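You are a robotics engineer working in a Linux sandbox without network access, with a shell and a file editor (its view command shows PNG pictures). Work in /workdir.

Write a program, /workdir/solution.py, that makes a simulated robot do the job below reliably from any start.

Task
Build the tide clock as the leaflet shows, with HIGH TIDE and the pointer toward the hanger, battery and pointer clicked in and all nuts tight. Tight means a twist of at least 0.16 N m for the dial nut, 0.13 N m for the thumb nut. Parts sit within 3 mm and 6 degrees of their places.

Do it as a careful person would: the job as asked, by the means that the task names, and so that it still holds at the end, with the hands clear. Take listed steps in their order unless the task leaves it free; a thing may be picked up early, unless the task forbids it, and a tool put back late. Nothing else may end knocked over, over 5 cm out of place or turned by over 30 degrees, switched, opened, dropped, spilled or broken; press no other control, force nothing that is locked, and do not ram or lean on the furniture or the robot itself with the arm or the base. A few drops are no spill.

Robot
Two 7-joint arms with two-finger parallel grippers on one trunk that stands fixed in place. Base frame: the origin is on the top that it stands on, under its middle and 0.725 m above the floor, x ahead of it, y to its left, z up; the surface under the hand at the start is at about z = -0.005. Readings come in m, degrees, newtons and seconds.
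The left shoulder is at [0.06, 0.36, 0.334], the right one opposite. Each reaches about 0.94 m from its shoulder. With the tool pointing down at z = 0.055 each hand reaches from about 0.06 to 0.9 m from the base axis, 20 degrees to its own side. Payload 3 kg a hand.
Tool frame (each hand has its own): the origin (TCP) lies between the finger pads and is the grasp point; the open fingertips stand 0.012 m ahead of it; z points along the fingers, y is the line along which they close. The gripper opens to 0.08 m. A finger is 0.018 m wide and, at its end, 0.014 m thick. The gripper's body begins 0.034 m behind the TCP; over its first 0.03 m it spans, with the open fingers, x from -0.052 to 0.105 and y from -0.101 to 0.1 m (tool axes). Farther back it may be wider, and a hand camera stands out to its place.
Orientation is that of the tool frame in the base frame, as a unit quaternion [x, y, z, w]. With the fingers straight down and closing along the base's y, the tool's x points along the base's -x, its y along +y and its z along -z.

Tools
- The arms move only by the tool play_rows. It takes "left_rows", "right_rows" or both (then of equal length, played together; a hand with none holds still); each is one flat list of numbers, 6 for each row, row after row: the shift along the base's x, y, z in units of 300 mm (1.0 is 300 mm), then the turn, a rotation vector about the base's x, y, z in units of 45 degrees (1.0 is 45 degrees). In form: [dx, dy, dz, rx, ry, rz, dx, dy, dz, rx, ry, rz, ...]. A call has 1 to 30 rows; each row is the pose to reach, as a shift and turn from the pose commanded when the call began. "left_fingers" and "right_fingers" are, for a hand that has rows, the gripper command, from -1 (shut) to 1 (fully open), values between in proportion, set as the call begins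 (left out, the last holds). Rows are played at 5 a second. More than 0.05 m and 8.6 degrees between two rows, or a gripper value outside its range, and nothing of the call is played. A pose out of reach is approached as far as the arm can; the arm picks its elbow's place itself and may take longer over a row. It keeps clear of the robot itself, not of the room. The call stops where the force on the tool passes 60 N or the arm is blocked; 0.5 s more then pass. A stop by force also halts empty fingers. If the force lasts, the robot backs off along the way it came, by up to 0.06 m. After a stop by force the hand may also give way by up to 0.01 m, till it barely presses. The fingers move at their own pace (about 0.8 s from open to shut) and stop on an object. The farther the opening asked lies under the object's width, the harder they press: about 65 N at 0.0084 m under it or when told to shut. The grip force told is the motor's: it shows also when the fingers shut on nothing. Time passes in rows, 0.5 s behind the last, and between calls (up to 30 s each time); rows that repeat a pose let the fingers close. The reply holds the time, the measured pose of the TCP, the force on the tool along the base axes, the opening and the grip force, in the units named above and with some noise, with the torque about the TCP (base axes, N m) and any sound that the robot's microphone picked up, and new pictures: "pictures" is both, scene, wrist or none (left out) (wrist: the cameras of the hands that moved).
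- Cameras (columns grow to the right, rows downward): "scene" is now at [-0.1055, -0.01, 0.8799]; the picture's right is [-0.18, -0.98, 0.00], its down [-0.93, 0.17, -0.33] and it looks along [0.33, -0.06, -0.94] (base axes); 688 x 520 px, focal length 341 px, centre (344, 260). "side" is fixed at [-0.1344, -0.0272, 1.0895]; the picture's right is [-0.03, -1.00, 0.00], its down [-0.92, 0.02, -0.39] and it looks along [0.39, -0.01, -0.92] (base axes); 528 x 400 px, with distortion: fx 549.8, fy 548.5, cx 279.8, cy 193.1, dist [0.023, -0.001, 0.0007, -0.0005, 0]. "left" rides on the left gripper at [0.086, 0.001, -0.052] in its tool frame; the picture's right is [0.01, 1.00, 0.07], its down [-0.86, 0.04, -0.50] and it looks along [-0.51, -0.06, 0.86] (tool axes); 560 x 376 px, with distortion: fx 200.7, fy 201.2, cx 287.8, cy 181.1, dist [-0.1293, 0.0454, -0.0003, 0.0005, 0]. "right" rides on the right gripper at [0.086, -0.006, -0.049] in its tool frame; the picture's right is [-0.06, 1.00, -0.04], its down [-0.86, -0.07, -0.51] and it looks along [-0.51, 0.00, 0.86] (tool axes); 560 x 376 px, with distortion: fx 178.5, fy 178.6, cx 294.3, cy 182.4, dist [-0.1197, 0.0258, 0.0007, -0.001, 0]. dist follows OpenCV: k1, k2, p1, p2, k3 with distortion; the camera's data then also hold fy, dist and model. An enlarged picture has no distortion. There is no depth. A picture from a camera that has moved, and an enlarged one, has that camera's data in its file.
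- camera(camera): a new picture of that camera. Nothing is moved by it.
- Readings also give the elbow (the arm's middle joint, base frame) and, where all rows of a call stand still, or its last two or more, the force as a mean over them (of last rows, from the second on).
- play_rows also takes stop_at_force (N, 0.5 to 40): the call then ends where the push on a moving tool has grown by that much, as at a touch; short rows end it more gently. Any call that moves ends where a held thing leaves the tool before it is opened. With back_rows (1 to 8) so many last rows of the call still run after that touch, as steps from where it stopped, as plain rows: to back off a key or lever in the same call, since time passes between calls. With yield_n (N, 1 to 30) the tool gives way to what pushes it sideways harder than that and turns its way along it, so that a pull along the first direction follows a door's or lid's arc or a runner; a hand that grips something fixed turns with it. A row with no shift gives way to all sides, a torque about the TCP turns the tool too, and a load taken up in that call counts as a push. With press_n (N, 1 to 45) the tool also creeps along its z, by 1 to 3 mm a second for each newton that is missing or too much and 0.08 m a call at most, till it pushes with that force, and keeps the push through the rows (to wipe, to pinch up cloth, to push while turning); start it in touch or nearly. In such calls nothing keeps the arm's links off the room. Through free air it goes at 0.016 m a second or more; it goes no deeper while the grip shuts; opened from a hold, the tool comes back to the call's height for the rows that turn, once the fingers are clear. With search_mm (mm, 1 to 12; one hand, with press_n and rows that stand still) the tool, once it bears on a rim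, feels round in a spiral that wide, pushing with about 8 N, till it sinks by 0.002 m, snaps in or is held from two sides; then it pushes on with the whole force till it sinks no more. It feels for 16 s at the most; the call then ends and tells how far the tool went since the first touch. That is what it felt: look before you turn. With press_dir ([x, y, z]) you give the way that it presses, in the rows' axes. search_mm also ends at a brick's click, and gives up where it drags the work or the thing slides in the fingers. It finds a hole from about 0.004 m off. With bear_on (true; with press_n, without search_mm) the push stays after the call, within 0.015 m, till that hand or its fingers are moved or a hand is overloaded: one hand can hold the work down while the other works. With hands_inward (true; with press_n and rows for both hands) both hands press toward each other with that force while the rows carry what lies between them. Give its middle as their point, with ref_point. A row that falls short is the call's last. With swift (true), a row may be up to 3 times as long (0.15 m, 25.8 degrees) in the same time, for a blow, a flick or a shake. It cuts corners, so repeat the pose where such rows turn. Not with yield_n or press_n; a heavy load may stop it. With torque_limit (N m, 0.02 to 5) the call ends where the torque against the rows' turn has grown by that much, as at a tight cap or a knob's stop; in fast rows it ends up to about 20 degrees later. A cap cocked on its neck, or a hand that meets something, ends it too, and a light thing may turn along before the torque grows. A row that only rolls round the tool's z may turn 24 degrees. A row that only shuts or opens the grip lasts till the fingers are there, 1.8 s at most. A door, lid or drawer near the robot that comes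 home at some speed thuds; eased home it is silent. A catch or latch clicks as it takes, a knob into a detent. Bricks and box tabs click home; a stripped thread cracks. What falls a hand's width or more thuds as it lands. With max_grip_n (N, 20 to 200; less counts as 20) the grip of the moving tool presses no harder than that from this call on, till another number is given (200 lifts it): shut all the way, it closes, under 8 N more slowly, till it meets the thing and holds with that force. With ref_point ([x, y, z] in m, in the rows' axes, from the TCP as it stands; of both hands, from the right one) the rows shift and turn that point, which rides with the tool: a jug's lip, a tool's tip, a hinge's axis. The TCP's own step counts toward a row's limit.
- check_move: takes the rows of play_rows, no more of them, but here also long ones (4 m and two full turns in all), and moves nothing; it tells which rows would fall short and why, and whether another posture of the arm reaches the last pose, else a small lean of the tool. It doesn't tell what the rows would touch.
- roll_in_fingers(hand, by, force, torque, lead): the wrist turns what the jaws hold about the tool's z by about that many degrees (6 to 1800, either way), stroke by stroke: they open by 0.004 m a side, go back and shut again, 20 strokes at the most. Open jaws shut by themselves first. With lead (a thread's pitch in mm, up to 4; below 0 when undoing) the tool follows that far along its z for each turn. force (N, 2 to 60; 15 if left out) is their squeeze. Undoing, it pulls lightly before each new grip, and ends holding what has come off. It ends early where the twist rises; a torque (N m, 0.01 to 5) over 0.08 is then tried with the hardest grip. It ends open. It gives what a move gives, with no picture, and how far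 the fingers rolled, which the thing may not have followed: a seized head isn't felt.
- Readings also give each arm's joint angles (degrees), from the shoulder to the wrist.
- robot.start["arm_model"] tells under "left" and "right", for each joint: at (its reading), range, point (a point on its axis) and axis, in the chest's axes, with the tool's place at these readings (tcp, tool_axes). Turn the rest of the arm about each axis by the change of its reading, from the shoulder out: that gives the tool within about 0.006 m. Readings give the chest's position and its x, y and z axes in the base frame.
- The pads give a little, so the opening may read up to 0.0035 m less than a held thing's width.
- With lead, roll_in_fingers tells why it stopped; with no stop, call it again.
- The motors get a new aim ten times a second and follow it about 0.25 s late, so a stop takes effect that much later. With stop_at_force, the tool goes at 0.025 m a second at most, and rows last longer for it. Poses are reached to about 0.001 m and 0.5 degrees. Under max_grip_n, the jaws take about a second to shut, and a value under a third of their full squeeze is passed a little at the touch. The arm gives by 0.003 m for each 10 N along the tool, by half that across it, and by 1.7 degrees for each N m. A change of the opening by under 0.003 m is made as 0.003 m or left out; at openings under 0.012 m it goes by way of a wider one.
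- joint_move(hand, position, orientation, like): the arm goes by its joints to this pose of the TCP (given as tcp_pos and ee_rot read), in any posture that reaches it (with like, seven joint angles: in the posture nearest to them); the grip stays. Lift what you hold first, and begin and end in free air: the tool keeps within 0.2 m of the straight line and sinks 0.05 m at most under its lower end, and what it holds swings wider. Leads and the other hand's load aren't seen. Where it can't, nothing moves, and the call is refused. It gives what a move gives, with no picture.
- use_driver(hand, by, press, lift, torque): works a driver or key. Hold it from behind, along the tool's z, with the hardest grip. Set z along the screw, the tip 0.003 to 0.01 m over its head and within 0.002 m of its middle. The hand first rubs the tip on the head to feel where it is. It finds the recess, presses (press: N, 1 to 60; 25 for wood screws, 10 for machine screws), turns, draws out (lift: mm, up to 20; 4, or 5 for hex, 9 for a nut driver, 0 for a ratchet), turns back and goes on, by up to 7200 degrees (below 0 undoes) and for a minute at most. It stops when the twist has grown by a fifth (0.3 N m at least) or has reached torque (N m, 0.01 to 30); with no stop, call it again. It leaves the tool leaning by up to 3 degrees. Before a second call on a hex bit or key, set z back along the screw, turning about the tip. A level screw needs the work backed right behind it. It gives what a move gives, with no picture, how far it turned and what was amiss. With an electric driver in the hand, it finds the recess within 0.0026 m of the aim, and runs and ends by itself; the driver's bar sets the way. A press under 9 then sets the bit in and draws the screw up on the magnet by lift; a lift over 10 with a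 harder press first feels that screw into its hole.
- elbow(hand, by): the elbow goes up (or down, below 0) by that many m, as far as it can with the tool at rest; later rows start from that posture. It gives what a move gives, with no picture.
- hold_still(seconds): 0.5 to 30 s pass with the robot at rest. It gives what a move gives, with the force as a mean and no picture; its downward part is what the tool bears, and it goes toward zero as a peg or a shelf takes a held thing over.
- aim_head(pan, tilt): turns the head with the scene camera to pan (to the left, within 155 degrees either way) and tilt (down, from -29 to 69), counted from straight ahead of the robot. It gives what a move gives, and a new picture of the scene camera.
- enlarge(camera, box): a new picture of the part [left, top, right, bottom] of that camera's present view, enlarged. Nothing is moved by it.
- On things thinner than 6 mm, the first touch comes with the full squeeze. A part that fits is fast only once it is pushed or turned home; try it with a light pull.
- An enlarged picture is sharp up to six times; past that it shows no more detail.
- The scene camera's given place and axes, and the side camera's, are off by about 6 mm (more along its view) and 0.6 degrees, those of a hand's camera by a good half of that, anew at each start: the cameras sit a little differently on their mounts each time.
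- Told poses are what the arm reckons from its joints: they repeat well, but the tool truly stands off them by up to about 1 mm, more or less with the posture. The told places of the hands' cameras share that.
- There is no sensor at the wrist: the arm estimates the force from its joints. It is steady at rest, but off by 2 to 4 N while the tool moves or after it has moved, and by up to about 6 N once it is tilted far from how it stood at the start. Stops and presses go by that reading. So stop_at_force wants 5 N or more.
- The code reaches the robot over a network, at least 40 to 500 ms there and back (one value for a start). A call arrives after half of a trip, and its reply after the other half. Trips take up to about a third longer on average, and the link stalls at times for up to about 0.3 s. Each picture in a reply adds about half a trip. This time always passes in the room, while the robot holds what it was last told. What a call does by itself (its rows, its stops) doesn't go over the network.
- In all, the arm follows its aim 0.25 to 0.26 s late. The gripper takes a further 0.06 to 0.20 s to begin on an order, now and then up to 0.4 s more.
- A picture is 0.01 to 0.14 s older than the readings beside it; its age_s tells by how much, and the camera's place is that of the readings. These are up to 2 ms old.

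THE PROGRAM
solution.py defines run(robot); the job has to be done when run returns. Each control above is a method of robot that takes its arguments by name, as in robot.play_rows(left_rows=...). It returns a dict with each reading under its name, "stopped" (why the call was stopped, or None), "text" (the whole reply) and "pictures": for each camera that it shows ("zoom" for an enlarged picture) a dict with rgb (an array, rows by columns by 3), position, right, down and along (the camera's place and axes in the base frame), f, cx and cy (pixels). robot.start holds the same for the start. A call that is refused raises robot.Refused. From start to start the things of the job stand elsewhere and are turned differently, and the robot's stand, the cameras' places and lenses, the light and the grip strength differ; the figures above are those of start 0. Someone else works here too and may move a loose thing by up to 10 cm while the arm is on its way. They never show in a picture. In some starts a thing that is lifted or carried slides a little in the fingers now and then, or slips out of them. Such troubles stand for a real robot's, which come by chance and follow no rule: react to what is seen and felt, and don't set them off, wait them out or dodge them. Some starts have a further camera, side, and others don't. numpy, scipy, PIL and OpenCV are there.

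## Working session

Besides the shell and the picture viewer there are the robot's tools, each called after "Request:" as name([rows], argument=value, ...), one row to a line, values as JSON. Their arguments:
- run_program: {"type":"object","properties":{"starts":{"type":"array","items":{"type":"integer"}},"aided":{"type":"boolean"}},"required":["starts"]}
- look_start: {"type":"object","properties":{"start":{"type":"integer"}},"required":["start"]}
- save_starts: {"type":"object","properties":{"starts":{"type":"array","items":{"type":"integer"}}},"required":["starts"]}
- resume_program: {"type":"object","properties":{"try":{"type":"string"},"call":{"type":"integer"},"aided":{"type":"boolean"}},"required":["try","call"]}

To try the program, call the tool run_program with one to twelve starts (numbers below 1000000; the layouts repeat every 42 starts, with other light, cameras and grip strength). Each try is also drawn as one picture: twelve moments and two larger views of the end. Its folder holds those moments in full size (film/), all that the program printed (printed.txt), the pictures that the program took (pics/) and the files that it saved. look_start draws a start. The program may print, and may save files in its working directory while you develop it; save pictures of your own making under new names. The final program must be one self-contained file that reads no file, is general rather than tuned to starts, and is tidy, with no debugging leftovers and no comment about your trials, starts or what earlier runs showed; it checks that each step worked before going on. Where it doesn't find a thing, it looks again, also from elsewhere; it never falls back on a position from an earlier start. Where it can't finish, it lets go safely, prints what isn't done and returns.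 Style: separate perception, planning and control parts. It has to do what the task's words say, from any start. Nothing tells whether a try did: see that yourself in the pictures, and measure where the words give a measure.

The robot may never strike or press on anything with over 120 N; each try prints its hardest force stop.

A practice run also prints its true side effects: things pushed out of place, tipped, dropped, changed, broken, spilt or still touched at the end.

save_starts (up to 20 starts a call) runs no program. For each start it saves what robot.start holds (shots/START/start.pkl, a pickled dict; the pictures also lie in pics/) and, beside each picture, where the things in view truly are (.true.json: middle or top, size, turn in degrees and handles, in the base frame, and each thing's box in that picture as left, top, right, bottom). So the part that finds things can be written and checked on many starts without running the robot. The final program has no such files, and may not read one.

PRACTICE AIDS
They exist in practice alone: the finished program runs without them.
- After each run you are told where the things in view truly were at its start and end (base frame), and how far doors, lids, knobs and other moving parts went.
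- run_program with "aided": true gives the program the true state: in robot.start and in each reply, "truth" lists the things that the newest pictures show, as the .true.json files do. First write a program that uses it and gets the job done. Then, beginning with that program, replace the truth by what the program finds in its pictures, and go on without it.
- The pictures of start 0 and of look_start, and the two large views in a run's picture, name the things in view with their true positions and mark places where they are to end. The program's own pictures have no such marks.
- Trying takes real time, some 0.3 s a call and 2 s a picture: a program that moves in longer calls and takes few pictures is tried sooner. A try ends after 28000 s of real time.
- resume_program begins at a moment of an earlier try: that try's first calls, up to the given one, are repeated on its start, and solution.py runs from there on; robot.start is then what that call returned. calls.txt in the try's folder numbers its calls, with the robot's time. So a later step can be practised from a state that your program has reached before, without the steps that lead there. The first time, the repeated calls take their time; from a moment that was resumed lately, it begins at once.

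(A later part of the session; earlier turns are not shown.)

```bash
cd /workdir && ls && ls src dev runs && wc -l src/*.py && cat build.py dev/ed.py && cat src/a_head.py src/b_shape.py
```

```text
build.py
dev
mont.py
pics
runs
shots
solution.py
src
start0
tools_list.py
dev:
__pycache__
base.py
ed.py
lib.py
meas.py
scales.npy
t1.py
t2.py
t3.py
t4.py
t5.py
t6.py
x_elbow.py
x_survey.py

runs:
004_start2
005_start2
006_start6
008_start6
009_start2
010_start2
011_start2
012_start2
013_start2
014_start2
015_start2
016_start2
017_start2
018_start2
019_start2
020_start2
021_start4
022_start0
022_start1
022_start23
022_start26
022_start32
022_start5
023_start7

src:
a_head.py
b_shape.py
c_models.py
d_fit.py
e_spot.py
g_room.py
k_arm.py
  108 src/a_head.py
  112 src/b_shape.py
  183 src/c_models.py
  180 src/d_fit.py
   59 src/e_spot.py
  169 src/g_room.py
  105 src/k_arm.py
  916 total
import glob,sys
s=''.join(open(f).read() for f in sorted(glob.glob('/workdir/src/*.py')))
for f in sys.argv[1:]: s+=open(f).read()
open('/workdir/solution.py','w').write(s.rstrip()+'\n'); compile(s,'solution.py','exec')
def sub(p,a,b):
    p='/workdir/src/'+p if '/' not in p else p
    s=open(p).read(); assert s.count(a)==1,(p,s.count(a),a); open(p,'w').write(s.replace(a,b))
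def between(p,a,b,new):
    p='/workdir/src/'+p if '/' not in p else p
    s=open(p).read(); i=s.index(a); j=s.index(b,i+1) if b else len(s); open(p,'w').write(s[:i]+new+s[j:])
"""Builds the tide clock: movement, battery, dial, dial nut, pointer, ring and two thumb nuts.

The file has five parts: geometry, part models, perception, planning, and control with the job.
Lengths are in metres, except in the part models, which are drawn in millimetres at nominal size.
"""
import itertools
import math
from dataclasses import dataclass, field, replace
from functools import cached_property, lru_cache

import cv2
import numpy as np
from scipy.spatial.transform import Rotation

MM = 0.001
HANDS = ("left", "right")
UP = np.array([0.0, 0.0, 1.0])


# ======================================================================================
# Geometry
# ======================================================================================

def vec(*values):
    return np.array(values, float)


def unit(v):
    return v / np.maximum(np.linalg.norm(v, axis=-1, keepdims=True), 1e-12)


def wrap(angle, period=360.0):
    return (angle + period / 2) % period - period / 2


def turn(rotvec):
    """Rotation matrix of a rotation vector in degrees."""
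    return cv2.Rodrigues(np.radians(np.asarray(rotvec, float)))[0]


def turn_between(start, end):
    """Rotation vector in degrees, in base axes, that takes one orientation to another."""
    return Rotation.from_matrix(end @ start.T).as_rotvec(degrees=True)


def heading(angle):
    return vec(math.cos(math.radians(angle)), math.sin(math.radians(angle)), 0)


def bearing(v):
    return math.degrees(math.atan2(v[1], v[0]))


def flat_distance(a, b):
    return math.hypot(a[0] - b[0], a[1] - b[1])


def pointing_down(yaw, pitch=0.0):
    """Tool orientation with its x axis at a heading, then pitched about the closing line."""
    return turn((0, 0, yaw)) @ np.diag([1.0, -1.0, -1.0]) @ turn((0, pitch, 0))


@dataclass
class Pose:
    p: np.ndarray
    R: np.ndarray = field(default_factory=lambda: np.eye(3))

    @staticmethod
    def upright(p, yaw=0.0):
        return Pose(np.array(p, float), turn((0, 0, yaw)))

    @property
    def yaw(self):
        return bearing(self.R[:, 0])

    @property
    def tilt(self):
        return math.degrees(math.acos(np.clip(self.R[2, 2], -1, 1)))

    def __matmul__(self, other):
        return Pose(self.p + self.R @ other.p, self.R @ other.R)

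    def inverse(self):
        return Pose(-self.R.T @ self.p, self.R.T)

    def apply(self, points):
        return np.asarray(points, float) @ self.R.T + self.p

    def local(self, points):
        return (np.asarray(points, float) - self.p) @ self.R

    def shifted(self, offset):
        return Pose(self.p + offset, self.R)

    def raised(self, height):
        return self.shifted(UP * height)

    def at_height(self, z):
        return self.raised(z - self.p[2])

    def nudged(self, step):
        """Shifted by step[:3] and turned about its own origin by step[3:6], in base axes."""
        return Pose(self.p + step[:3], turn(step[3:6]) @ self.R)

    def toward(self, other, share):
        return self.nudged(share * np.r_[other.p - self.p, turn_between(self.R, other.R)])


# ======================================================================================
# Part models
# ======================================================================================

def around(radius, z, count=12):
    a = (np.arange(count) + 0.5) * 2 * np.pi / count
    return np.c_[radius * np.cos(a), radius * np.sin(a), np.full(count, z)]


def lattice(xs, ys, zs):
    return np.stack(np.meshgrid(xs, ys, zs, indexing="ij"), axis=-1).reshape(-1, 3).astype(float)


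class Shape:
    """The drawing of a thing: samples of its edges and round outlines, of its colours, and its solids."""

    def __init__(self):
        self.points = np.zeros((0, 3))
        self.tangents = np.zeros((0, 3))
        self.offsets = np.zeros(0)
        self.tags = np.zeros(0, str)
        self.tubes = []
        self.boxes = []
        self.paints = []

    def _add(self, points, tangents, offset, tag):
        self.points = np.vstack([self.points, points])
        self.tangents = np.vstack([self.tangents, np.broadcast_to(tangents, points.shape)])
        self.offsets = np.r_[self.offsets, np.broadcast_to(offset, len(points))]
        self.tags = np.r_[self.tags, np.broadcast_to(tag, len(points))]
        return self

    def circle(self, radius, z, count, at=(0, 0), tag=""):
        return self._add(around(radius, z, count) + (*at, 0), np.cross(UP, around(1, 0, count)), 0.0, tag)

    def hoop(self, radius, centre, count):
        """A circle about the x axis."""
        spokes = np.roll(around(1, 0, count), 1, axis=1)
        return self._add(radius * spokes + centre, np.cross((1, 0, 0), spokes), 0.0, "")

    def line(self, a, b, count, offset=0.0, tag=""):
        a, b = vec(*a), vec(*b)
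        return self._add(a + np.outer((np.arange(count) + 0.5) / count, b - a), unit(b - a), offset, tag)

    def rod(self, a, b, radius, count, tag=""):
        """Both flanks of a cylinder, which lie wherever the line of sight grazes it."""
        return self.line(a, b, count, radius, tag).line(a, b, count, -radius, tag)

    def tube(self, inner, outer, low, high, at=(0, 0)):
        self.tubes.append((at[0], at[1], inner, outer, low, high))
        return self

    def box(self, corner, opposite):
        self.boxes.append((np.minimum(corner, opposite), np.maximum(corner, opposite)))
        return self

    def paint(self, colour, *points):
        """Notes where a colour shows. The first two paints of a shape must hold however it is turned."""
        self.paints.append((colour, np.vstack(points)))
        return self

    def outline(self, eye):
        return self.points + unit(np.cross(self.tangents, eye - self.points)) * self.offsets[:, None]

    @cached_property
    def radius(self):
        return max([math.hypot(a, b) + outer for a, b, _, outer, _, _ in self.tubes]
                   + [math.hypot(*np.maximum(-low, high)[:2]) for low, high in self.boxes])

    @cached_property
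    def height(self):
        return max([tube[5] for tube in self.tubes] + [high[2] for _, high in self.boxes])

    def distance(self, points, horizon):
        """A lower bound of each point's distance from the solids, below 0 inside; rough beyond the horizon."""
        result = np.maximum(np.hypot(points[..., 0], points[..., 1]) - self.radius, points[..., 2] - self.height)
        near = result < horizon
        if near.any():
            x, y, z = points[near].T
            gaps = []
            for a, b, inner, outer, low, high in self.tubes:
                r = np.hypot(x - a, y - b)
                gaps.append(np.max([r - outer, inner - r if inner else r - outer, low - z, z - high], axis=0))
            for low, high in self.boxes:
                gaps.append(np.max([low[0] - x, x - high[0], low[1] - y, y - high[1], low[2] - z, z - high[2]], axis=0))
            result[near] = np.min(gaps, axis=0)
        return result


@dataclass(eq=False)
class Body:
    """A shape at a place in the room; size is its scale against the nominal drawing."""
    shape: Shape
    pose: Pose
    size: float = 1.0

    def to_room(self, points):
        return self.pose.apply(np.asarray(points, float) * (self.size * MM))

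    def to_drawing(self, points):
        return self.pose.local(points) / (self.size * MM)

    def distance(self, points, horizon=0.04):
        return self.shape.distance(self.to_drawing(points), horizon / MM) * (self.size * MM)

    def at(self, pose):
        return Body(self.shape, pose, self.size)

    def nudged(self, step):
        return Body(self.shape, self.pose.nudged(step), self.size + step[6])
```

```bash
cd /workdir && cat src/c_models.py src/d_fit.py
```

```text
SIDES = (-1, 1)
STUD_X = 69.0


def draw_case():
    shape = Shape().tube(55.8, 78, 0, 33).tube(55.8, 80, 0, 31).tube(0, 80, 0, 6).box((-12, 78, 0), (12, 122, 6.5))
    shape.circle(80, 31, 72).circle(55.8, 33, 72)
    shape.circle(3.6, 6.7, 12, (0, 110), "hanger").line((-11, 122, 6.7), (11, 122, 6.7), 6, tag="hanger")
    for a in SIDES:
        stud = (a * STUD_X, 0)
        shape.rod((*stud, 36), (*stud, 63), 2.9, 12, "stud").tube(0, 2.6, 33, 66, stud)
        shape.line((a * 12, 82, 6.7), (a * 12, 121, 6.7), 12, tag="hanger")
        for b, edge in itertools.product(SIDES, (29.5, 32.5)):
            shape.line((a * 17, b * edge - 4, 10.7), (a * 28.5, b * edge - 4, 10.7), 3)
            shape.line((a * edge, b * 17 - 4, 10.7), (a * edge, b * 28.5 - 4, 10.7), 3)
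    return (shape.paint("warm", around(60, 33), around(76, 33)).paint("table", around(100, 15, 16))
            .paint("not table", around(35, 33)).paint("brass", lattice((-8, 8), (98, 107, 117), 6.7)))


def draw_movement():
    shape = Shape().box((-28.7, -32.7, 0), (28.7, 24.7, 10))
    shape.tube(0, 7.8, 0, 26).rod((0, 0, 11), (0, 0, 26), 8, 6).circle(8, 26, 24)
    shape.tube(0, 3.7, 0, 38).rod((0, 0, 27), (0, 0, 37), 4, 10, "shaft").circle(4, 26, 16, tag="shaft")
    shape.tube(0, 1.8, 0, 48).rod((0, 0, 39), (0, 0, 46.5), 2, 8, "shaft").circle(2, 38, 12, tag="shaft")
    for a in SIDES:
        for z in (0.5, 10):
            shape.line((a * 29, -31, z), (a * 29, 23, z), 14).line((-27, a * 29 - 4, z), (27, a * 29 - 4, z), 14)
        shape.box((a * 25.7, -27, 10), (a * 28.3, -15, 20))
        for x in (25.7, 28.3):
            shape.line((a * x, -26, 20), (a * x, -16, 20), 6)
        for b in SIDES:
            shape.box((a * 14, b * 7.4 - 21, 10), (a * 20, b * 10.3 - 21, 18))
    return (shape.paint("dark", around(21, 10)).paint("table", around(50, 5, 16))
            .paint("dark", lattice((-23, 23), (-29, 21), 10))
            .paint("not dark", lattice((-35, 35), (-8, 12), 5), lattice((-16, 16), (-40, 31), 5))
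            .paint("brass", lattice(0, 0, (29, 32, 35))))


def draw_battery():
    shape = Shape().rod((-24, 0, 7), (23, 0, 7), 7, 24).hoop(2.6, (25.2, 0, 7), 10)
    for x in (-25.2, 12, 24):
        shape.hoop(7, (x, 0, 7), 28)
    for wide, high in ((6.4, 2.6), (4.9, 4.9), (2.6, 6.4)):
        shape.box((-25, -wide, 7 - high), (23.8, wide, 7 + high))
    return (shape.paint("blue", around(3.5, 7, 6)).paint("table", around(34, 7))
            .paint("blue", lattice((-21, -14, -7, 6), (-4, 4), 7)).paint("not blue", lattice((-32, 19), (-3, 3), 7))
            .paint("not table", lattice((17, 20), (-3, 0, 3), 7)))


def draw_dial():
    shape = Shape().tube(60, 63, 0, 12).tube(4.2, 63, 0, 3)
    shape.circle(63, 12, 72).circle(60, 12, 72).circle(63, 0, 36).circle(4.2, 3, 16)
    for a in SIDES:
        shape.line((a * 7, 0, 3), (a * 46, 0, 3), 14, tag="horizon")
    half = lattice((-36, -24, 24, 36), (3, 16, 21), 3)
    return (shape.paint("pale", around(30, 6), around(55, 9)).paint("table", around(74, 6, 16))
            .paint("cream", half).paint("sky", half * (1, -1, 1)))


def draw_nut(radius, face, height, hole, colour):
    shape = Shape().tube(hole, radius - 0.5, 0, height - 0.5).rod((0, 0, 1), (0, 0, height - 1.5), radius, 8)
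    shape.circle(face, height, 36).circle(hole, height, 24).circle(radius, 0.3, 24)
    return shape.paint(colour, around((hole + face) / 2, height)).paint("table", around(radius + 7, height / 2, 16))


def draw_pointer():
    shape = Shape().tube(0, 6.2, 0, 9).tube(0, 4, 0, 12.5).box((-2.7, -17.7, 0), (2.7, 36, 1.7))
    shape.box((-0.3, 36, 0), (0.3, 50, 1.5)).rod((0, 0, 1), (0, 0, 7), 6.5, 8).circle(6.5, 0.3, 24)
    shape.line((-3, -18, 1.7), (3, -18, 1.7), 5)
    for a in SIDES:
        shape.line((a * 3, 8, 1.7), (a * 3, 35.7, 1.7), 14).line((a * 3, 35.7, 1), (0, 52, 1), 10)
        shape.line((a * 2.7, -7, 1.7), (a * 4, -18, 1.7), 6)
    return (shape.paint("dark", around(3.5, 5, 6)).paint("not dark", around(14, 5, 16))
            .paint("dark", lattice(0, (-14, 14, 22, 30, 38), 1))
            .paint("not dark", lattice((-7, 7), (20, 30, 40), 1), lattice(0, (-26, -34), 1)))


def draw_ring():
    shape = Shape().tube(57.8, 78.1, 12, 19).tube(55.7, 79.3, 12, 16).tube(64, 79.3, 0, 16)
    shape.circle(79.3, 16, 72).circle(78.1, 19, 36).circle(55.7, 16.8, 72).circle(57.8, 19, 36).circle(79.3, 0, 36)
    for a in SIDES:
        shape.circle(3.1, 19, 16, (a * STUD_X, 0), "hole")
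    return (shape.paint("brass", around(59, 18), around(76, 18)).paint("table", around(92, 10, 16))
            .paint("table", around(44, 15)).paint("not brass", lattice((-STUD_X, STUD_X), (-1, 1), 19)))


def draw_rest():
    shape = Shape().box((-15, -15, 0), (15, 15, 6))
    for a in SIDES:
        shape.line((a * 15, -14, 6), (a * 15, 14, 6), 12).line((-14, a * 15, 6), (14, a * 15, 6), 12)
    return (shape.paint("warm", around(12, 6)).paint("table", around(28, 3, 16))
            .paint("warm", lattice((-12, 12), (-12, 12), 6)))


def draw_leaflet():
    """A board that leans back along +y."""
    shape = Shape()
    corners = [(-210, -96, 2), (210, -96, 2), (210, 92, 265), (-210, 92, 265)]
    for a, b in zip(corners, corners[1:] + corners[:1]):
        shape.line(a, b, 40)
    for share in np.arange(1, 21) / 20:
        shape.box((-209, 188 * share - 94, 0), (209, 97, 263 * share))
    xs = np.linspace(-195, 195, 9)
    return (shape.paint("not table", lattice(xs, -88, 12), lattice((-195, 195), -70, 38))
            .paint("table", lattice(xs, -110, 0)).paint("table", lattice((-226, 226), (-85, -70), 20)))


def draw_trunk():
    """The robot's camera post and the feet of its arms."""
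    shape = Shape().tube(0, 50, -15, 45).box((-40, -24, 85), (68, 24, 120)).tube(0, 28, 0, 400, (-15, 0))
    for a in SIDES:
        shape.box((-110, a * 250, -15), (140, a * 470, 0)).box((-90, a * 270, 0), (90, a * 450, 50))
        shape.tube(0, 72, 0, 140, (60, a * 360)).tube(0, 58, 0, 380, (60, a * 360))
    return shape


def draw_walls(depth, width):
    """The walls behind and beside a table, about the table's middle."""
    shape = Shape().box((depth / 2, -2000, -100), (2000, 2000, 2000))
    for a in SIDES:
        shape.box((-2000, a * (width / 2 + 140), -100), (2000, a * 2000, 2000))
    return shape


@lru_cache(maxsize=None)
def draw_fingers(opening):
    """The fingers in the tool frame, at an opening in whole millimetres."""
    shape, half = Shape(), opening / 2
    for a in SIDES:
        shape.box((-9, a * half, -9), (9, a * (half + 14), 12))
        shape.box((-10, a * (half + 6), -21), (10, a * (half + 22), -9))
        shape.box((-10.5, a * (half + 12), -34), (10.5, a * (half + 31), -21))
    return shape


def draw_palm():
    """The gripper's body with its camera, in the tool frame."""
    return (Shape().box((-22, -102, -100), (22, 102, -34)).box((-32, -102, -100), (32, 102, -60))
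            .box((-53, -45, -110), (-22, 45, -50)).box((22, -24, -100), (110, 24, -42)))


@dataclass(frozen=True)
class Grip:
    """A way to hold a part, in its drawing: the spot between the fingertips and the tool's yaw and pitch."""
    spot: tuple
    yaw: float
    pitch: float = 0.0


def grips_all_round(tips):
    return [Grip((0, 0, tips), yaw) for yaw in range(0, 360, 15)]


def grips_on_wall(radius, tips):
    return [Grip((*(radius * heading(angle))[:2], tips), angle + 90 * a) for angle in range(0, 360, 15) for a in SIDES]


@dataclass(eq=False)
class Kind:
    """A kind of thing; it looks the same again after a turn by symmetry (0 if it is round)."""
    name: str
    shape: Shape
    symmetry: float
    grip_width: float = 0.0
    grips: list = field(default_factory=list)


CASE = Kind("case", draw_case(), 360)
RING = Kind("ring", draw_ring(), 180, 23.6, grips_on_wall(67.5, 6))
DIAL = Kind("dial", draw_dial(), 360, 3, grips_on_wall(61.5, 5))
MOVEMENT = Kind("movement", draw_movement(), 360, 8, grips_all_round(28))
BATTERY = Kind("battery", draw_battery(), 360, 14, [Grip((18.5 * a, 0, 4), yaw) for a in SIDES for yaw in (0, 180)])
POINTER = Kind("pointer", draw_pointer(), 360, 12.5, [Grip((0, 0, 2.8), yaw) for yaw in (90, 270)])
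REST = Kind("rest", draw_rest(), 90)
THUMB_NUT = Kind("thumb nut", draw_nut(10.3, 9.8, 13, 3.25, "brass"), 0, 20, grips_all_round(5))
DIAL_NUT = Kind("dial nut", draw_nut(9.2, 8.45, 8.5, 4.28, "steel"), 0, 17.5, grips_all_round(2.5))
KINDS = (CASE, RING, DIAL, MOVEMENT, BATTERY, POINTER, REST, THUMB_NUT, DIAL_NUT)
LEAFLET = draw_leaflet()
TABLE_SIZE = (0.83, 1.25)
PALM = draw_palm()
TRUNK = Body(draw_trunk(), Pose(np.zeros(3)))


# ======================================================================================
# Perception: fitting a model's edges to pictures
# ======================================================================================

SIGHT_STEPS = np.geomspace(0.8 * MM, 90 * MM, 36)


class View:
    """An undistorted picture with its camera; error is the camera's offset from its told place."""

    def __init__(self, picture, error):
        self.rgb = np.ascontiguousarray(picture["rgb"])
        axes = np.c_[picture["right"], picture["down"], picture["along"]]
        self.told = Pose(vec(*picture["position"]), Rotation.from_matrix(axes).as_matrix())
        self.focal = float(picture["f"])
        self.centre = vec(picture["cx"], picture["cy"]) - 0.5
        self.smooth = cv2.GaussianBlur(self.rgb.astype(np.float32), (0, 0), 0.8)
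        self.correct(error)

    def correct(self, error):
        self.pose = self.told @ Pose(error[:3], turn(error[3:]))

    def project(self, points):
        local = self.pose.local(points)
        return local[..., :2] / np.maximum(local[..., 2:], 1e-3) * self.focal + self.centre

    def pixels_per_metre(self, points):
        return self.focal / np.maximum(self.pose.local(points)[..., 2], 1e-3)

    def shows(self, pixels, border=2):
        rows, columns = self.rgb.shape[:2]
        return ((pixels[..., 0] >= border) & (pixels[..., 0] < columns - 1 - border)
                & (pixels[..., 1] >= border) & (pixels[..., 1] < rows - 1 - border))

    def sample(self, pixels):
        grid = pixels.reshape(len(pixels), -1, 2).astype(np.float32)
        colours = cv2.remap(self.smooth, grid, None, cv2.INTER_LINEAR, borderMode=cv2.BORDER_REPLICATE)
        return colours.reshape(pixels.shape[:-1] + (3,))

    def slide_to_height(self, point, z):
        """The point at height z that appears at the same pixel as the given one."""
        ray = point - self.pose.p
        return self.pose.p + ray * (z - self.pose.p[2]) / ray[2]

    def sees(self, points, bodies):
        """Which points lie in the picture and behind none of the bodies."""
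        way = points[:, None] + unit(self.pose.p - points)[:, None] * SIGHT_STEPS[:, None]
        free = self.shows(self.project(points))
        for body in bodies:
            free &= body.distance(way, 0).min(axis=1) >= 0
        return free


def contrast(before, after):
    """Step between two colours against their brightness; a change of hue counts more than a shadow."""
    step = after - before
    grey = step.mean(axis=-1)
    tint = step - grey[..., None]
    return np.sqrt(grey ** 2 + 2.0 * (tint ** 2).sum(axis=-1)), (before + after).mean(axis=-1) / 2 + 30.0


class Trace:
    """The visible edge samples of a body in one view."""

    def __init__(self, body, view, screens):
        self.view = view
        drawn = body.shape.outline(body.to_drawing(view.pose.p))
        room = body.to_room(drawn)
        self.index = np.flatnonzero(view.sees(room, [body, *screens]))
        self.drawn, room = drawn[self.index], room[self.index]
        self.pixels = view.project(room)
        ahead = room + body.shape.tangents[self.index] @ body.pose.R.T * 1e-4
        self.along = unit(view.project(ahead) - self.pixels)
        self.across = self.along[:, ::-1] * (1, -1)
        self.density = view.pixels_per_metre(room)

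    def shift(self, body):
        """How far each sample moves across its edge, in pixels, with the body at another place."""
        return ((self.view.project(body.to_room(self.drawn)) - self.pixels) * self.across).sum(axis=1)

    def support(self, pixels, width):
        """Mean evidence of edges for each set of sample places in pixels (sets by samples by 2)."""
        def strength(direction):
            step, level = contrast(self.view.sample(pixels - direction * width),
                                   self.view.sample(pixels + direction * width))
            return step / level
        evidence = np.maximum(strength(self.across) - strength(self.along), 0)
        return (evidence / (evidence + 0.12) * self.view.shows(pixels)).mean(axis=1)

    def nearest_edges(self, reach):
        """Offset in pixels from each sample to its likeliest edge within reach, and the trust in it."""
        spread = np.maximum(reach * self.density, 1.0)[:, None]
        half = int(min(2.5 * spread.max(), 45)) + 3
        steps = np.arange(-half, half + 1)
        line = self.pixels[:, None] + self.across[:, None] * steps[:, None]
        profile = np.mean([self.view.sample(line + self.along[:, None] * k) for k in (-3, -1.5, 0, 1.5, 3)], axis=0)
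        slope, level = contrast(profile[:, :-2], profile[:, 2:])
        left, middle, right = slope[:, :-2], slope[:, 1:-1], slope[:, 2:]
        peak = (middle >= left) & (middle > right) & self.view.shows(line[:, 2:-2])
        place = steps[2:-2] + 0.5 * (right - left) / np.maximum(2 * middle - left - right, 1e-6) * peak
        strength = (middle / level[:, 1:-1]) ** 2
        clear = peak * strength / (strength + 0.07 ** 2)
        trust = clear * np.exp(-0.5 * (place / spread) ** 2)
        best = (np.arange(len(trust)), (trust * strength ** 0.15).argmax(axis=1))
        return place[best], trust[best]


@dataclass
class Fit:
    body: Body
    camera_error: np.ndarray
    tags: np.ndarray
    trust: np.ndarray

    def score(self, tag=None):
        """Share of the visible edge samples (of one tag) that the pictures bear out."""
        trust = self.trust if tag is None else self.trust[self.tags == tag]
        return float(trust.mean()) if len(trust) > 3 else 0.0


def search(body, view, span, turns=(0,), screens=(), cells=10):
    """The place within span in the level plane, and among some turns, where most edges are met."""
    ticks = np.linspace(-span, span, 2 * cells + 1)
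    shifts = np.array([(x, y, 0) for x in ticks for y in ticks])
    best, found = -1.0, body
    for angle in turns:
        turned = body.nudged(vec(0, 0, 0, 0, 0, angle, 0))
        trace = Trace(turned, view, screens)
        if len(trace.index) < 8:
            continue
        width = max(1.5, 0.8 * span / cells * trace.density.mean())
        support = trace.support(view.project(turned.to_room(trace.drawn) + shifts[:, None]), width)
        if support.max() > best:
            best, found = support.max(), turned.nudged(np.r_[shifts[support.argmax()], 0, 0, 0, 0])
    return found


def freedom(xy=0.01, z=0.0, tilt=0.0, yaw=0.0, size=0.0):
    """How far a fit may take a body from the guess (standard deviations)."""
    return vec(xy, xy, z, tilt, tilt, yaw, size)


def fit(body, views, free, screens=(), reach=(1.5, 0.8, 0.4, 0.25), camera=None):
    """Moves a body until its edges lie on those of the views.

    camera, as (error, freedom), lets the error shared by the views be solved along with it.
    """
    error, camera_free = camera or (np.zeros(6), np.zeros(6))
    sigma = np.r_[free, camera_free]
    active = np.flatnonzero(sigma)
    state = np.zeros(13)

    def placed(at):
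        if camera:
            for view in views:
                view.correct(error + at[7:])
        return body.nudged(at)

    for radius in np.repeat(reach, 2) * MM:
        now = placed(state)
        traces = [t for t in (Trace(now, view, screens) for view in views) if len(t.index)]
        if not traces:
            return Fit(now, error, np.zeros(0, str), np.zeros(0))
        offset, trust = map(np.concatenate, zip(*(t.nearest_edges(radius) for t in traces)))
        noise = np.concatenate([np.maximum(radius * t.density, 1.0) for t in traces])
        slopes = []
        for k in active:
            probe = placed(state + np.eye(13)[k] * sigma[k] * 0.01)
            slopes.append(np.concatenate([t.shift(probe) for t in traces]) / 0.01)
        slopes = np.array(slopes).T
        step = np.zeros(len(active))
        for _ in range(4):
            weight = trust / (noise ** 2 + 4 * (offset - slopes @ step) ** 2)
            step = np.linalg.solve(slopes.T @ (slopes * weight[:, None]) + np.eye(len(active)),
                                   slopes.T @ (weight * offset) - state[active] / sigma[active])
        state[active] += step * sigma[active]
    tags = np.concatenate([body.shape.tags[t.index] for t in traces])
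    return Fit(placed(state), error + state[7:], tags, trust)
```

```bash
cd /workdir && cat src/e_spot.py src/g_room.py src/k_arm.py
```

```text
# ======================================================================================
# Perception: finding things by their colours
# ======================================================================================

def tones(rgb):
    """Redness, blueness and brightness, as logarithms so that light and colour cast only add to them."""
    log = np.log(rgb + 8.0)
    return np.stack([log[..., 0] - log[..., 1], log[..., 2] - log[..., 1], log.mean(axis=-1)], axis=-1)


def tint_gap(samples, tone):
    return np.linalg.norm((samples - tone)[..., :2], axis=-1)


def main_tone(samples, seed=None):
    """The commonest tone among samples, or the commonest near a seed."""
    tone = np.median(samples, axis=0) if seed is None else seed
    for reach in (0.15, 0.08, 0.05) if seed is None else (0.08, 0.05):
        near = tint_gap(samples, tone) < reach
        if near.mean() > 0.08:
            tone = np.median(samples[near], axis=0)
    return tone


@dataclass
class Table:
    """The table top, with x pointing at the wall behind it."""
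    pose: Pose
    depth: float
    width: float

    def covers(self, points, margin=0.0):
        local = np.abs(self.pose.local(points))
        return (local[..., 0] < self.depth / 2 - margin) & (local[..., 1] < self.width / 2 - margin)


def find_table(view, level):
    """The rectangle of the even colour that lies before the robot."""
    xs, ys = np.arange(-0.45, 1.15, 0.005), np.arange(-1.0, 1.0, 0.005)
    plane = lattice(xs, ys, level).reshape(len(xs), len(ys), 3)
    pixels = view.project(plane)
    seen = tones(cv2.GaussianBlur(view.sample(pixels), (0, 0), 0.8))
    middle = (np.abs(plane[..., 0] - 0.3) < 0.2) & (np.abs(plane[..., 1]) < 0.3)
    tone = main_tone(seen[middle])
    outlines = []
    for tolerance in (0.085, 0.06, 0.04):
        mask = (tint_gap(seen, tone) < tolerance) & (np.abs(seen[..., 2] - tone[2]) < 0.7) & view.shows(pixels)
        mask = cv2.morphologyEx(mask.astype(np.uint8), cv2.MORPH_OPEN, np.ones((3, 3)))
        labels = cv2.connectedComponents(mask, connectivity=4)[1]
        top = (np.bincount(labels[middle], minlength=labels.max() + 1) > 50)[labels] & (labels > 0)
        centre, sides, angle = cv2.minAreaRect(plane[top][:, :2].astype(np.float32))
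        depth, width = sides if abs(wrap(angle, 180)) < 45 else sides[::-1]
        yaw = wrap(angle, 90)
        if depth > width:
            depth, width, yaw = width, depth, wrap(yaw + 90, 180)
        outlines.append(Table(Pose.upright((*centre, level), yaw), depth, width))
    return min(outlines, key=lambda table: math.dist((table.depth, table.width), TABLE_SIZE))


# ======================================================================================
# Planning: room to move
# ======================================================================================

SHOULDERS = {"left": vec(0.06, 0.36, 0.334), "right": vec(0.06, -0.36, 0.334)}
UPPER_ARM, FOREARM, WRIST_OFFSET, HAND_LENGTH = 0.327, 0.393, 0.088, 0.207
MIDDLE_TWIST = {"left": 135.0, "right": 225.0}
TWIST_RANGE = 156.0
FINGERTIP = 0.012
ROW_SHIFT, ROW_TURN = 0.044, 7.5


def skin(shape, spacing):
    """Points in metres all over the boxes of a shape."""
    points = []
    for low, high in shape.boxes:
        grid = lattice(*(np.linspace(a, b, math.ceil((b - a) / spacing) + 1) for a, b in zip(low, high)))
        points.append(grid[((grid == low) | (grid == high)).any(axis=1)])
    return np.vstack(points) * MM


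PALM_SKIN = skin(PALM, 16)


@lru_cache(maxsize=None)
def finger_skin(opening):
    return skin(draw_fingers(opening), 7)


def lean_and_yaw(R):
    """Splits a tool orientation into its lean from straight down (a rotation vector) and its yaw."""
    lean = unit(np.cross(-UP, R[:, 2])) * math.degrees(math.acos(np.clip(-R[2, 2], -1, 1)))
    return lean, bearing(turn(-lean) @ R[:, 0])


class Posture:
    """Roughly how an arm stands, elbow up, with its tool at a pose."""

    def __init__(self, hand, pose):
        self.shoulder = SHOULDERS[hand]
        self.pose = pose
        flange = pose.apply((0, 0, -HAND_LENGTH))
        self.swing = bearing(flange - self.shoulder)
        self.lean, yaw = lean_and_yaw(pose.R)
        self.twist = wrap(yaw - self.swing - MIDDLE_TWIST[hand])
        self.yaw = self.swing + MIDDLE_TWIST[hand] + self.twist
        self.wrist = flange - WRIST_OFFSET * unit(np.cross(pose.R[:, 2], heading(self.swing + 90)))
        self.stretch = np.linalg.norm(self.wrist - self.shoulder)

    @property
    def possible(self):
        return 0.17 < self.stretch < 0.716 and abs(self.twist) < TWIST_RANGE

    @property
    def strain(self):
        """0 for an easy posture, about 1 for each joint that nears its limit."""
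        return (max(0.0, 0.25 - self.stretch) / 0.04 + max(0.0, self.stretch - 0.62) / 0.08
                + max(0.0, abs(self.twist) - 125) / 30)

    def links(self):
        """Centres and radii of balls that cover the arm behind the gripper."""
        way = unit(self.wrist - self.shoulder)
        along = np.clip((UPPER_ARM ** 2 - FOREARM ** 2 + self.stretch ** 2) / (2 * self.stretch), -UPPER_ARM, UPPER_ARM)
        elbow = (self.shoulder + way * along
                 + np.cross(way, heading(self.swing + 90)) * math.sqrt(UPPER_ARM ** 2 - along ** 2))
        centres = [*self.pose.apply(lattice(0, 0, (-0.13, -0.19, -0.25))), self.wrist, (self.wrist + elbow) / 2, elbow]
        return np.array(centres), vec(0.07, 0.055, 0.055, 0.1, 0.09, 0.1)

    def polar(self):
        offset = self.pose.p - self.shoulder
        return vec(math.hypot(*offset[:2]), bearing(offset), self.pose.p[2], self.yaw, *self.lean[:2])


def from_polar(hand, polar):
    radius, swing, z, yaw, *lean = polar
    return Pose(SHOULDERS[hand] + radius * heading(swing), turn((*lean, 0)) @ pointing_down(yaw)).at_height(z)


def straight(start, end, shift=ROW_SHIFT):
    """Rows from one pose to another in a straight line."""
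    count = math.ceil(max(np.linalg.norm(end.p - start.p) / shift,
                          np.linalg.norm(turn_between(start.R, end.R)) / ROW_TURN, 0.5))
    return [start.toward(end, (k + 1) / count) for k in range(count)]


def sweep(hand, corners):
    """Rows along a line of polar coordinates about the arm's own foot, which keeps the wrist in its range."""
    rows = []
    for a, b in zip(corners, corners[1:]):
        step = b - a
        length = math.hypot(step[0], max(a[0], b[0]) * math.radians(step[1]), step[2])
        count = math.ceil(max(length / ROW_SHIFT, (abs(step[3]) + 1.5 * np.linalg.norm(step[4:])) / ROW_TURN))
        rows += [from_polar(hand, a + step * (k + 1) / count) for k in range(count)]
    return rows


@dataclass
class Bulk:
    """What moves with a hand: its fingers at an opening, and a held body, placed in the tool frame."""
    opening: float
    load: Body = None

    @cached_property
    def fingers(self):
        return finger_skin(round(self.opening / MM))

    @cached_property
    def points(self):
        return np.vstack([self.fingers, self.load.to_room(self.load.shape.points)]) if self.load else self.fingers


class Room:
    """What is known to stand where."""

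    def __init__(self, table):
        self.table = table
        self.level = table.pose.p[2]
        self.size = 1.0
        self.walls = Body(draw_walls(table.depth / MM, table.width / MM), table.pose)
        self.leaflet = None
        self.loose = []
        self.clock = {}

    @property
    def things(self):
        return self.loose + list(self.clock.values())

    def clearance(self, hand, poses, bulk, handled=None):
        """The least gap between the arm and the room at any of some tool poses; the fingers may touch one thing."""
        tips = np.vstack([pose.apply(bulk.points) for pose in poses])
        palm = np.vstack([pose.apply(PALM_SKIN) for pose in poses])
        whole = np.vstack([tips, palm])
        centres, radii = map(np.concatenate, zip(*(Posture(hand, pose).links() for pose in poses)))
        gaps = [palm[:, 2].min() - self.level - 0.004, TRUNK.distance(whole).min() - 0.002]
        for body in filter(None, (self.walls, self.leaflet)):
            gaps += [body.distance(whole).min() - 0.014, (body.distance(centres, 0.15) - radii).min()]
        gaps += [body.distance(palm if body is handled else whole).min() for body in self.things]
        return min(gaps)

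    def travel_height(self, pose, bulk):
        """The TCP height at which the hand and its load pass over everything that lies on the table."""
        hanging = pose.p[2] - pose.apply(np.vstack([bulk.points, PALM_SKIN]))[:, 2].min()
        return self.level + CASE.shape.height * self.size * MM + 0.014 + hanging

    def routes(self, hand, start, end, bulk):
        """Ways from one pose to another that keep clear of the room, the shorter ones first."""
        needed = min(0.012, self.clearance(hand, [start, end], bulk)) - 0.002
        a, b = Posture(hand, start).polar(), Posture(hand, end).polar()
        lowest = max(self.travel_height(start, bulk), self.travel_height(end, bulk))
        for extra in (0.0, 0.07, 0.15, 0.25):
            up, down = a.copy(), b.copy()
            up[2], down[2] = max(a[2], lowest + extra), max(b[2], lowest + extra)
            front = Posture(hand, Pose(vec(0.3, SHOULDERS[hand][1] / 6, 0), start.R)).polar()
            detours = [[], [np.r_[up[:2], down[2:]]], [np.r_[down[:2], up[2:]]],
                       [np.r_[down[0], up[1], down[2:]]], [np.r_[up[0], down[1], up[2:]]],
                       [np.r_[front[:2], up[2:]], np.r_[front[:2], down[2:]]]]
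            for detour in detours:
                rows = sweep(hand, [a, up, *detour, down, b]) or [end]
                if self.clearance(hand, rows, bulk) >= needed:
                    yield rows

    def parking_places(self, hand):
        """Poses high over an arm's own side of the table, the ones furthest out of the way first."""
        inward = -np.sign(SHOULDERS[hand][1])
        places = [from_polar(hand, (radius, swing, 0.53, swing + 180, 0, 0))
                  for swing in inward * np.arange(0, 70, 10) for radius in (0.34, 0.40, 0.46)]
        return sorted(places, key=lambda place: -min(self.clearance(hand, [place], Bulk(0.08)), 0.02))


# ======================================================================================
# Control: arms and cameras
# ======================================================================================

class Setback(Exception):
    """A step did not work out and may be tried again."""


def encode(start, poses):
    """Poses as the robot's rows, counted from a commanded pose; turns run on past half a circle."""
    rows, last = [], np.zeros(3)
    for pose in poses:
        rotvec = turn_between(start.R, pose.R)
        other = rotvec - 360 * unit(rotvec)
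        last = other if np.linalg.norm(other - last) < np.linalg.norm(rotvec - last) else rotvec
        rows += [*((pose.p - start.p) / 0.3), *(last / 45)]
    return [float(value) for value in rows]


class Arm:
    """One arm with its gripper. aim is the pose last commanded, pose the one last measured."""

    def __init__(self, robot, hand):
        self.robot, self.hand = robot, hand
        self.sounds = []
        self.read(robot.start)
        self.aim = self.pose
        self.load = None
        self.parked = False

    def read(self, reply):
        self.pose = Pose(vec(*reply[self.hand + "_tcp_pos"]), Rotation.from_quat(reply[self.hand + "_ee_rot"]).as_matrix())
        self.force = vec(*reply[self.hand + "_ft_force"])
        self.twist = reply[self.hand + "_ft_torque"][2]
        self.opening = reply[self.hand + "_grip_width"]
        self.sounds += [line for line in reply["text"].splitlines() if line.startswith("heard")]

    @property
    def bulk(self):
        return Bulk(self.opening, self.load)

    @property
    def fingers(self):
        return Body(draw_fingers(round(self.opening / MM)), self.pose)

    def reaches(self, poses):
        """Whether the robot says that it can follow these rows from where it stands."""
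        picks = np.unique(np.linspace(len(poses) - 1, 0, 30).round().astype(int))
        try:
            reply = self.robot.check_move(**{self.hand + "_rows": encode(self.aim, [poses[k] for k in picks])})
        except self.robot.Refused:
            return False
        return "fall short" not in reply["text"]

    def play(self, poses, opening=None, **options):
        """Plays one call of rows and tells why it stopped early, if it did."""
        options[self.hand + "_rows"] = encode(self.aim, poses)
        if opening is not None:
            options[self.hand + "_fingers"] = float(np.clip(opening / 0.04 - 1, -1, 1))
        reply = self.robot.play_rows(**options)
        self.read(reply)
        self.parked = False
        stopped = reply["stopped"]
        if stopped and "row's line" in stopped:
            way = unit(poses[-1].p - self.aim.p)
            self.aim = Pose(self.aim.p + way * (way @ (self.pose.p - self.aim.p)), poses[-1].R)
        elif stopped or "out of reach" in reply["text"]:
            self.aim = self.pose
        else:
            self.aim = poses[-1]
        return stopped

    def follow(self, poses, opening=None):
        """Moves through free air."""
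        for first in range(0, len(poses), 20):
            rows = poses[first:first + 20]
            stopped = self.play(rows, opening)
            if stopped or np.linalg.norm(self.pose.p - rows[-1].p) > 0.008:
                raise Setback(f"the {self.hand} hand did not get through: {stopped or 'out of reach'}")

    def travel(self, room, goal, opening=None):
        """Goes to a pose by a clear way and tells whether there was one."""
        bulk = Bulk(max(self.opening, opening or 0), self.load)
        for rows in itertools.islice(room.routes(self.hand, self.aim, goal, bulk), 8):
            if self.reaches(rows):
                self.follow(rows, opening)
                return True
        return False

    def straighten(self):
        """Brings the elbow back over the arm's foot, with the tool staying where it is."""
        swing = Posture(self.hand, self.aim).swing * -np.sign(SHOULDERS[self.hand][1])
        self.read(self.robot.joint_move(hand=self.hand, position=self.aim.p.tolist(),
                                        orientation=Rotation.from_matrix(self.aim.R).as_quat().tolist(),
                                        like=[float(swing), -35, 0, 121, 0, 94, 0]))

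    def park(self, room):
        if self.parked:
            return
        if not any(self.travel(room, place) for place in room.parking_places(self.hand)):
            raise Setback(f"the {self.hand} arm finds no way to its parking place")
        self.straighten()
        self.parked = True
```

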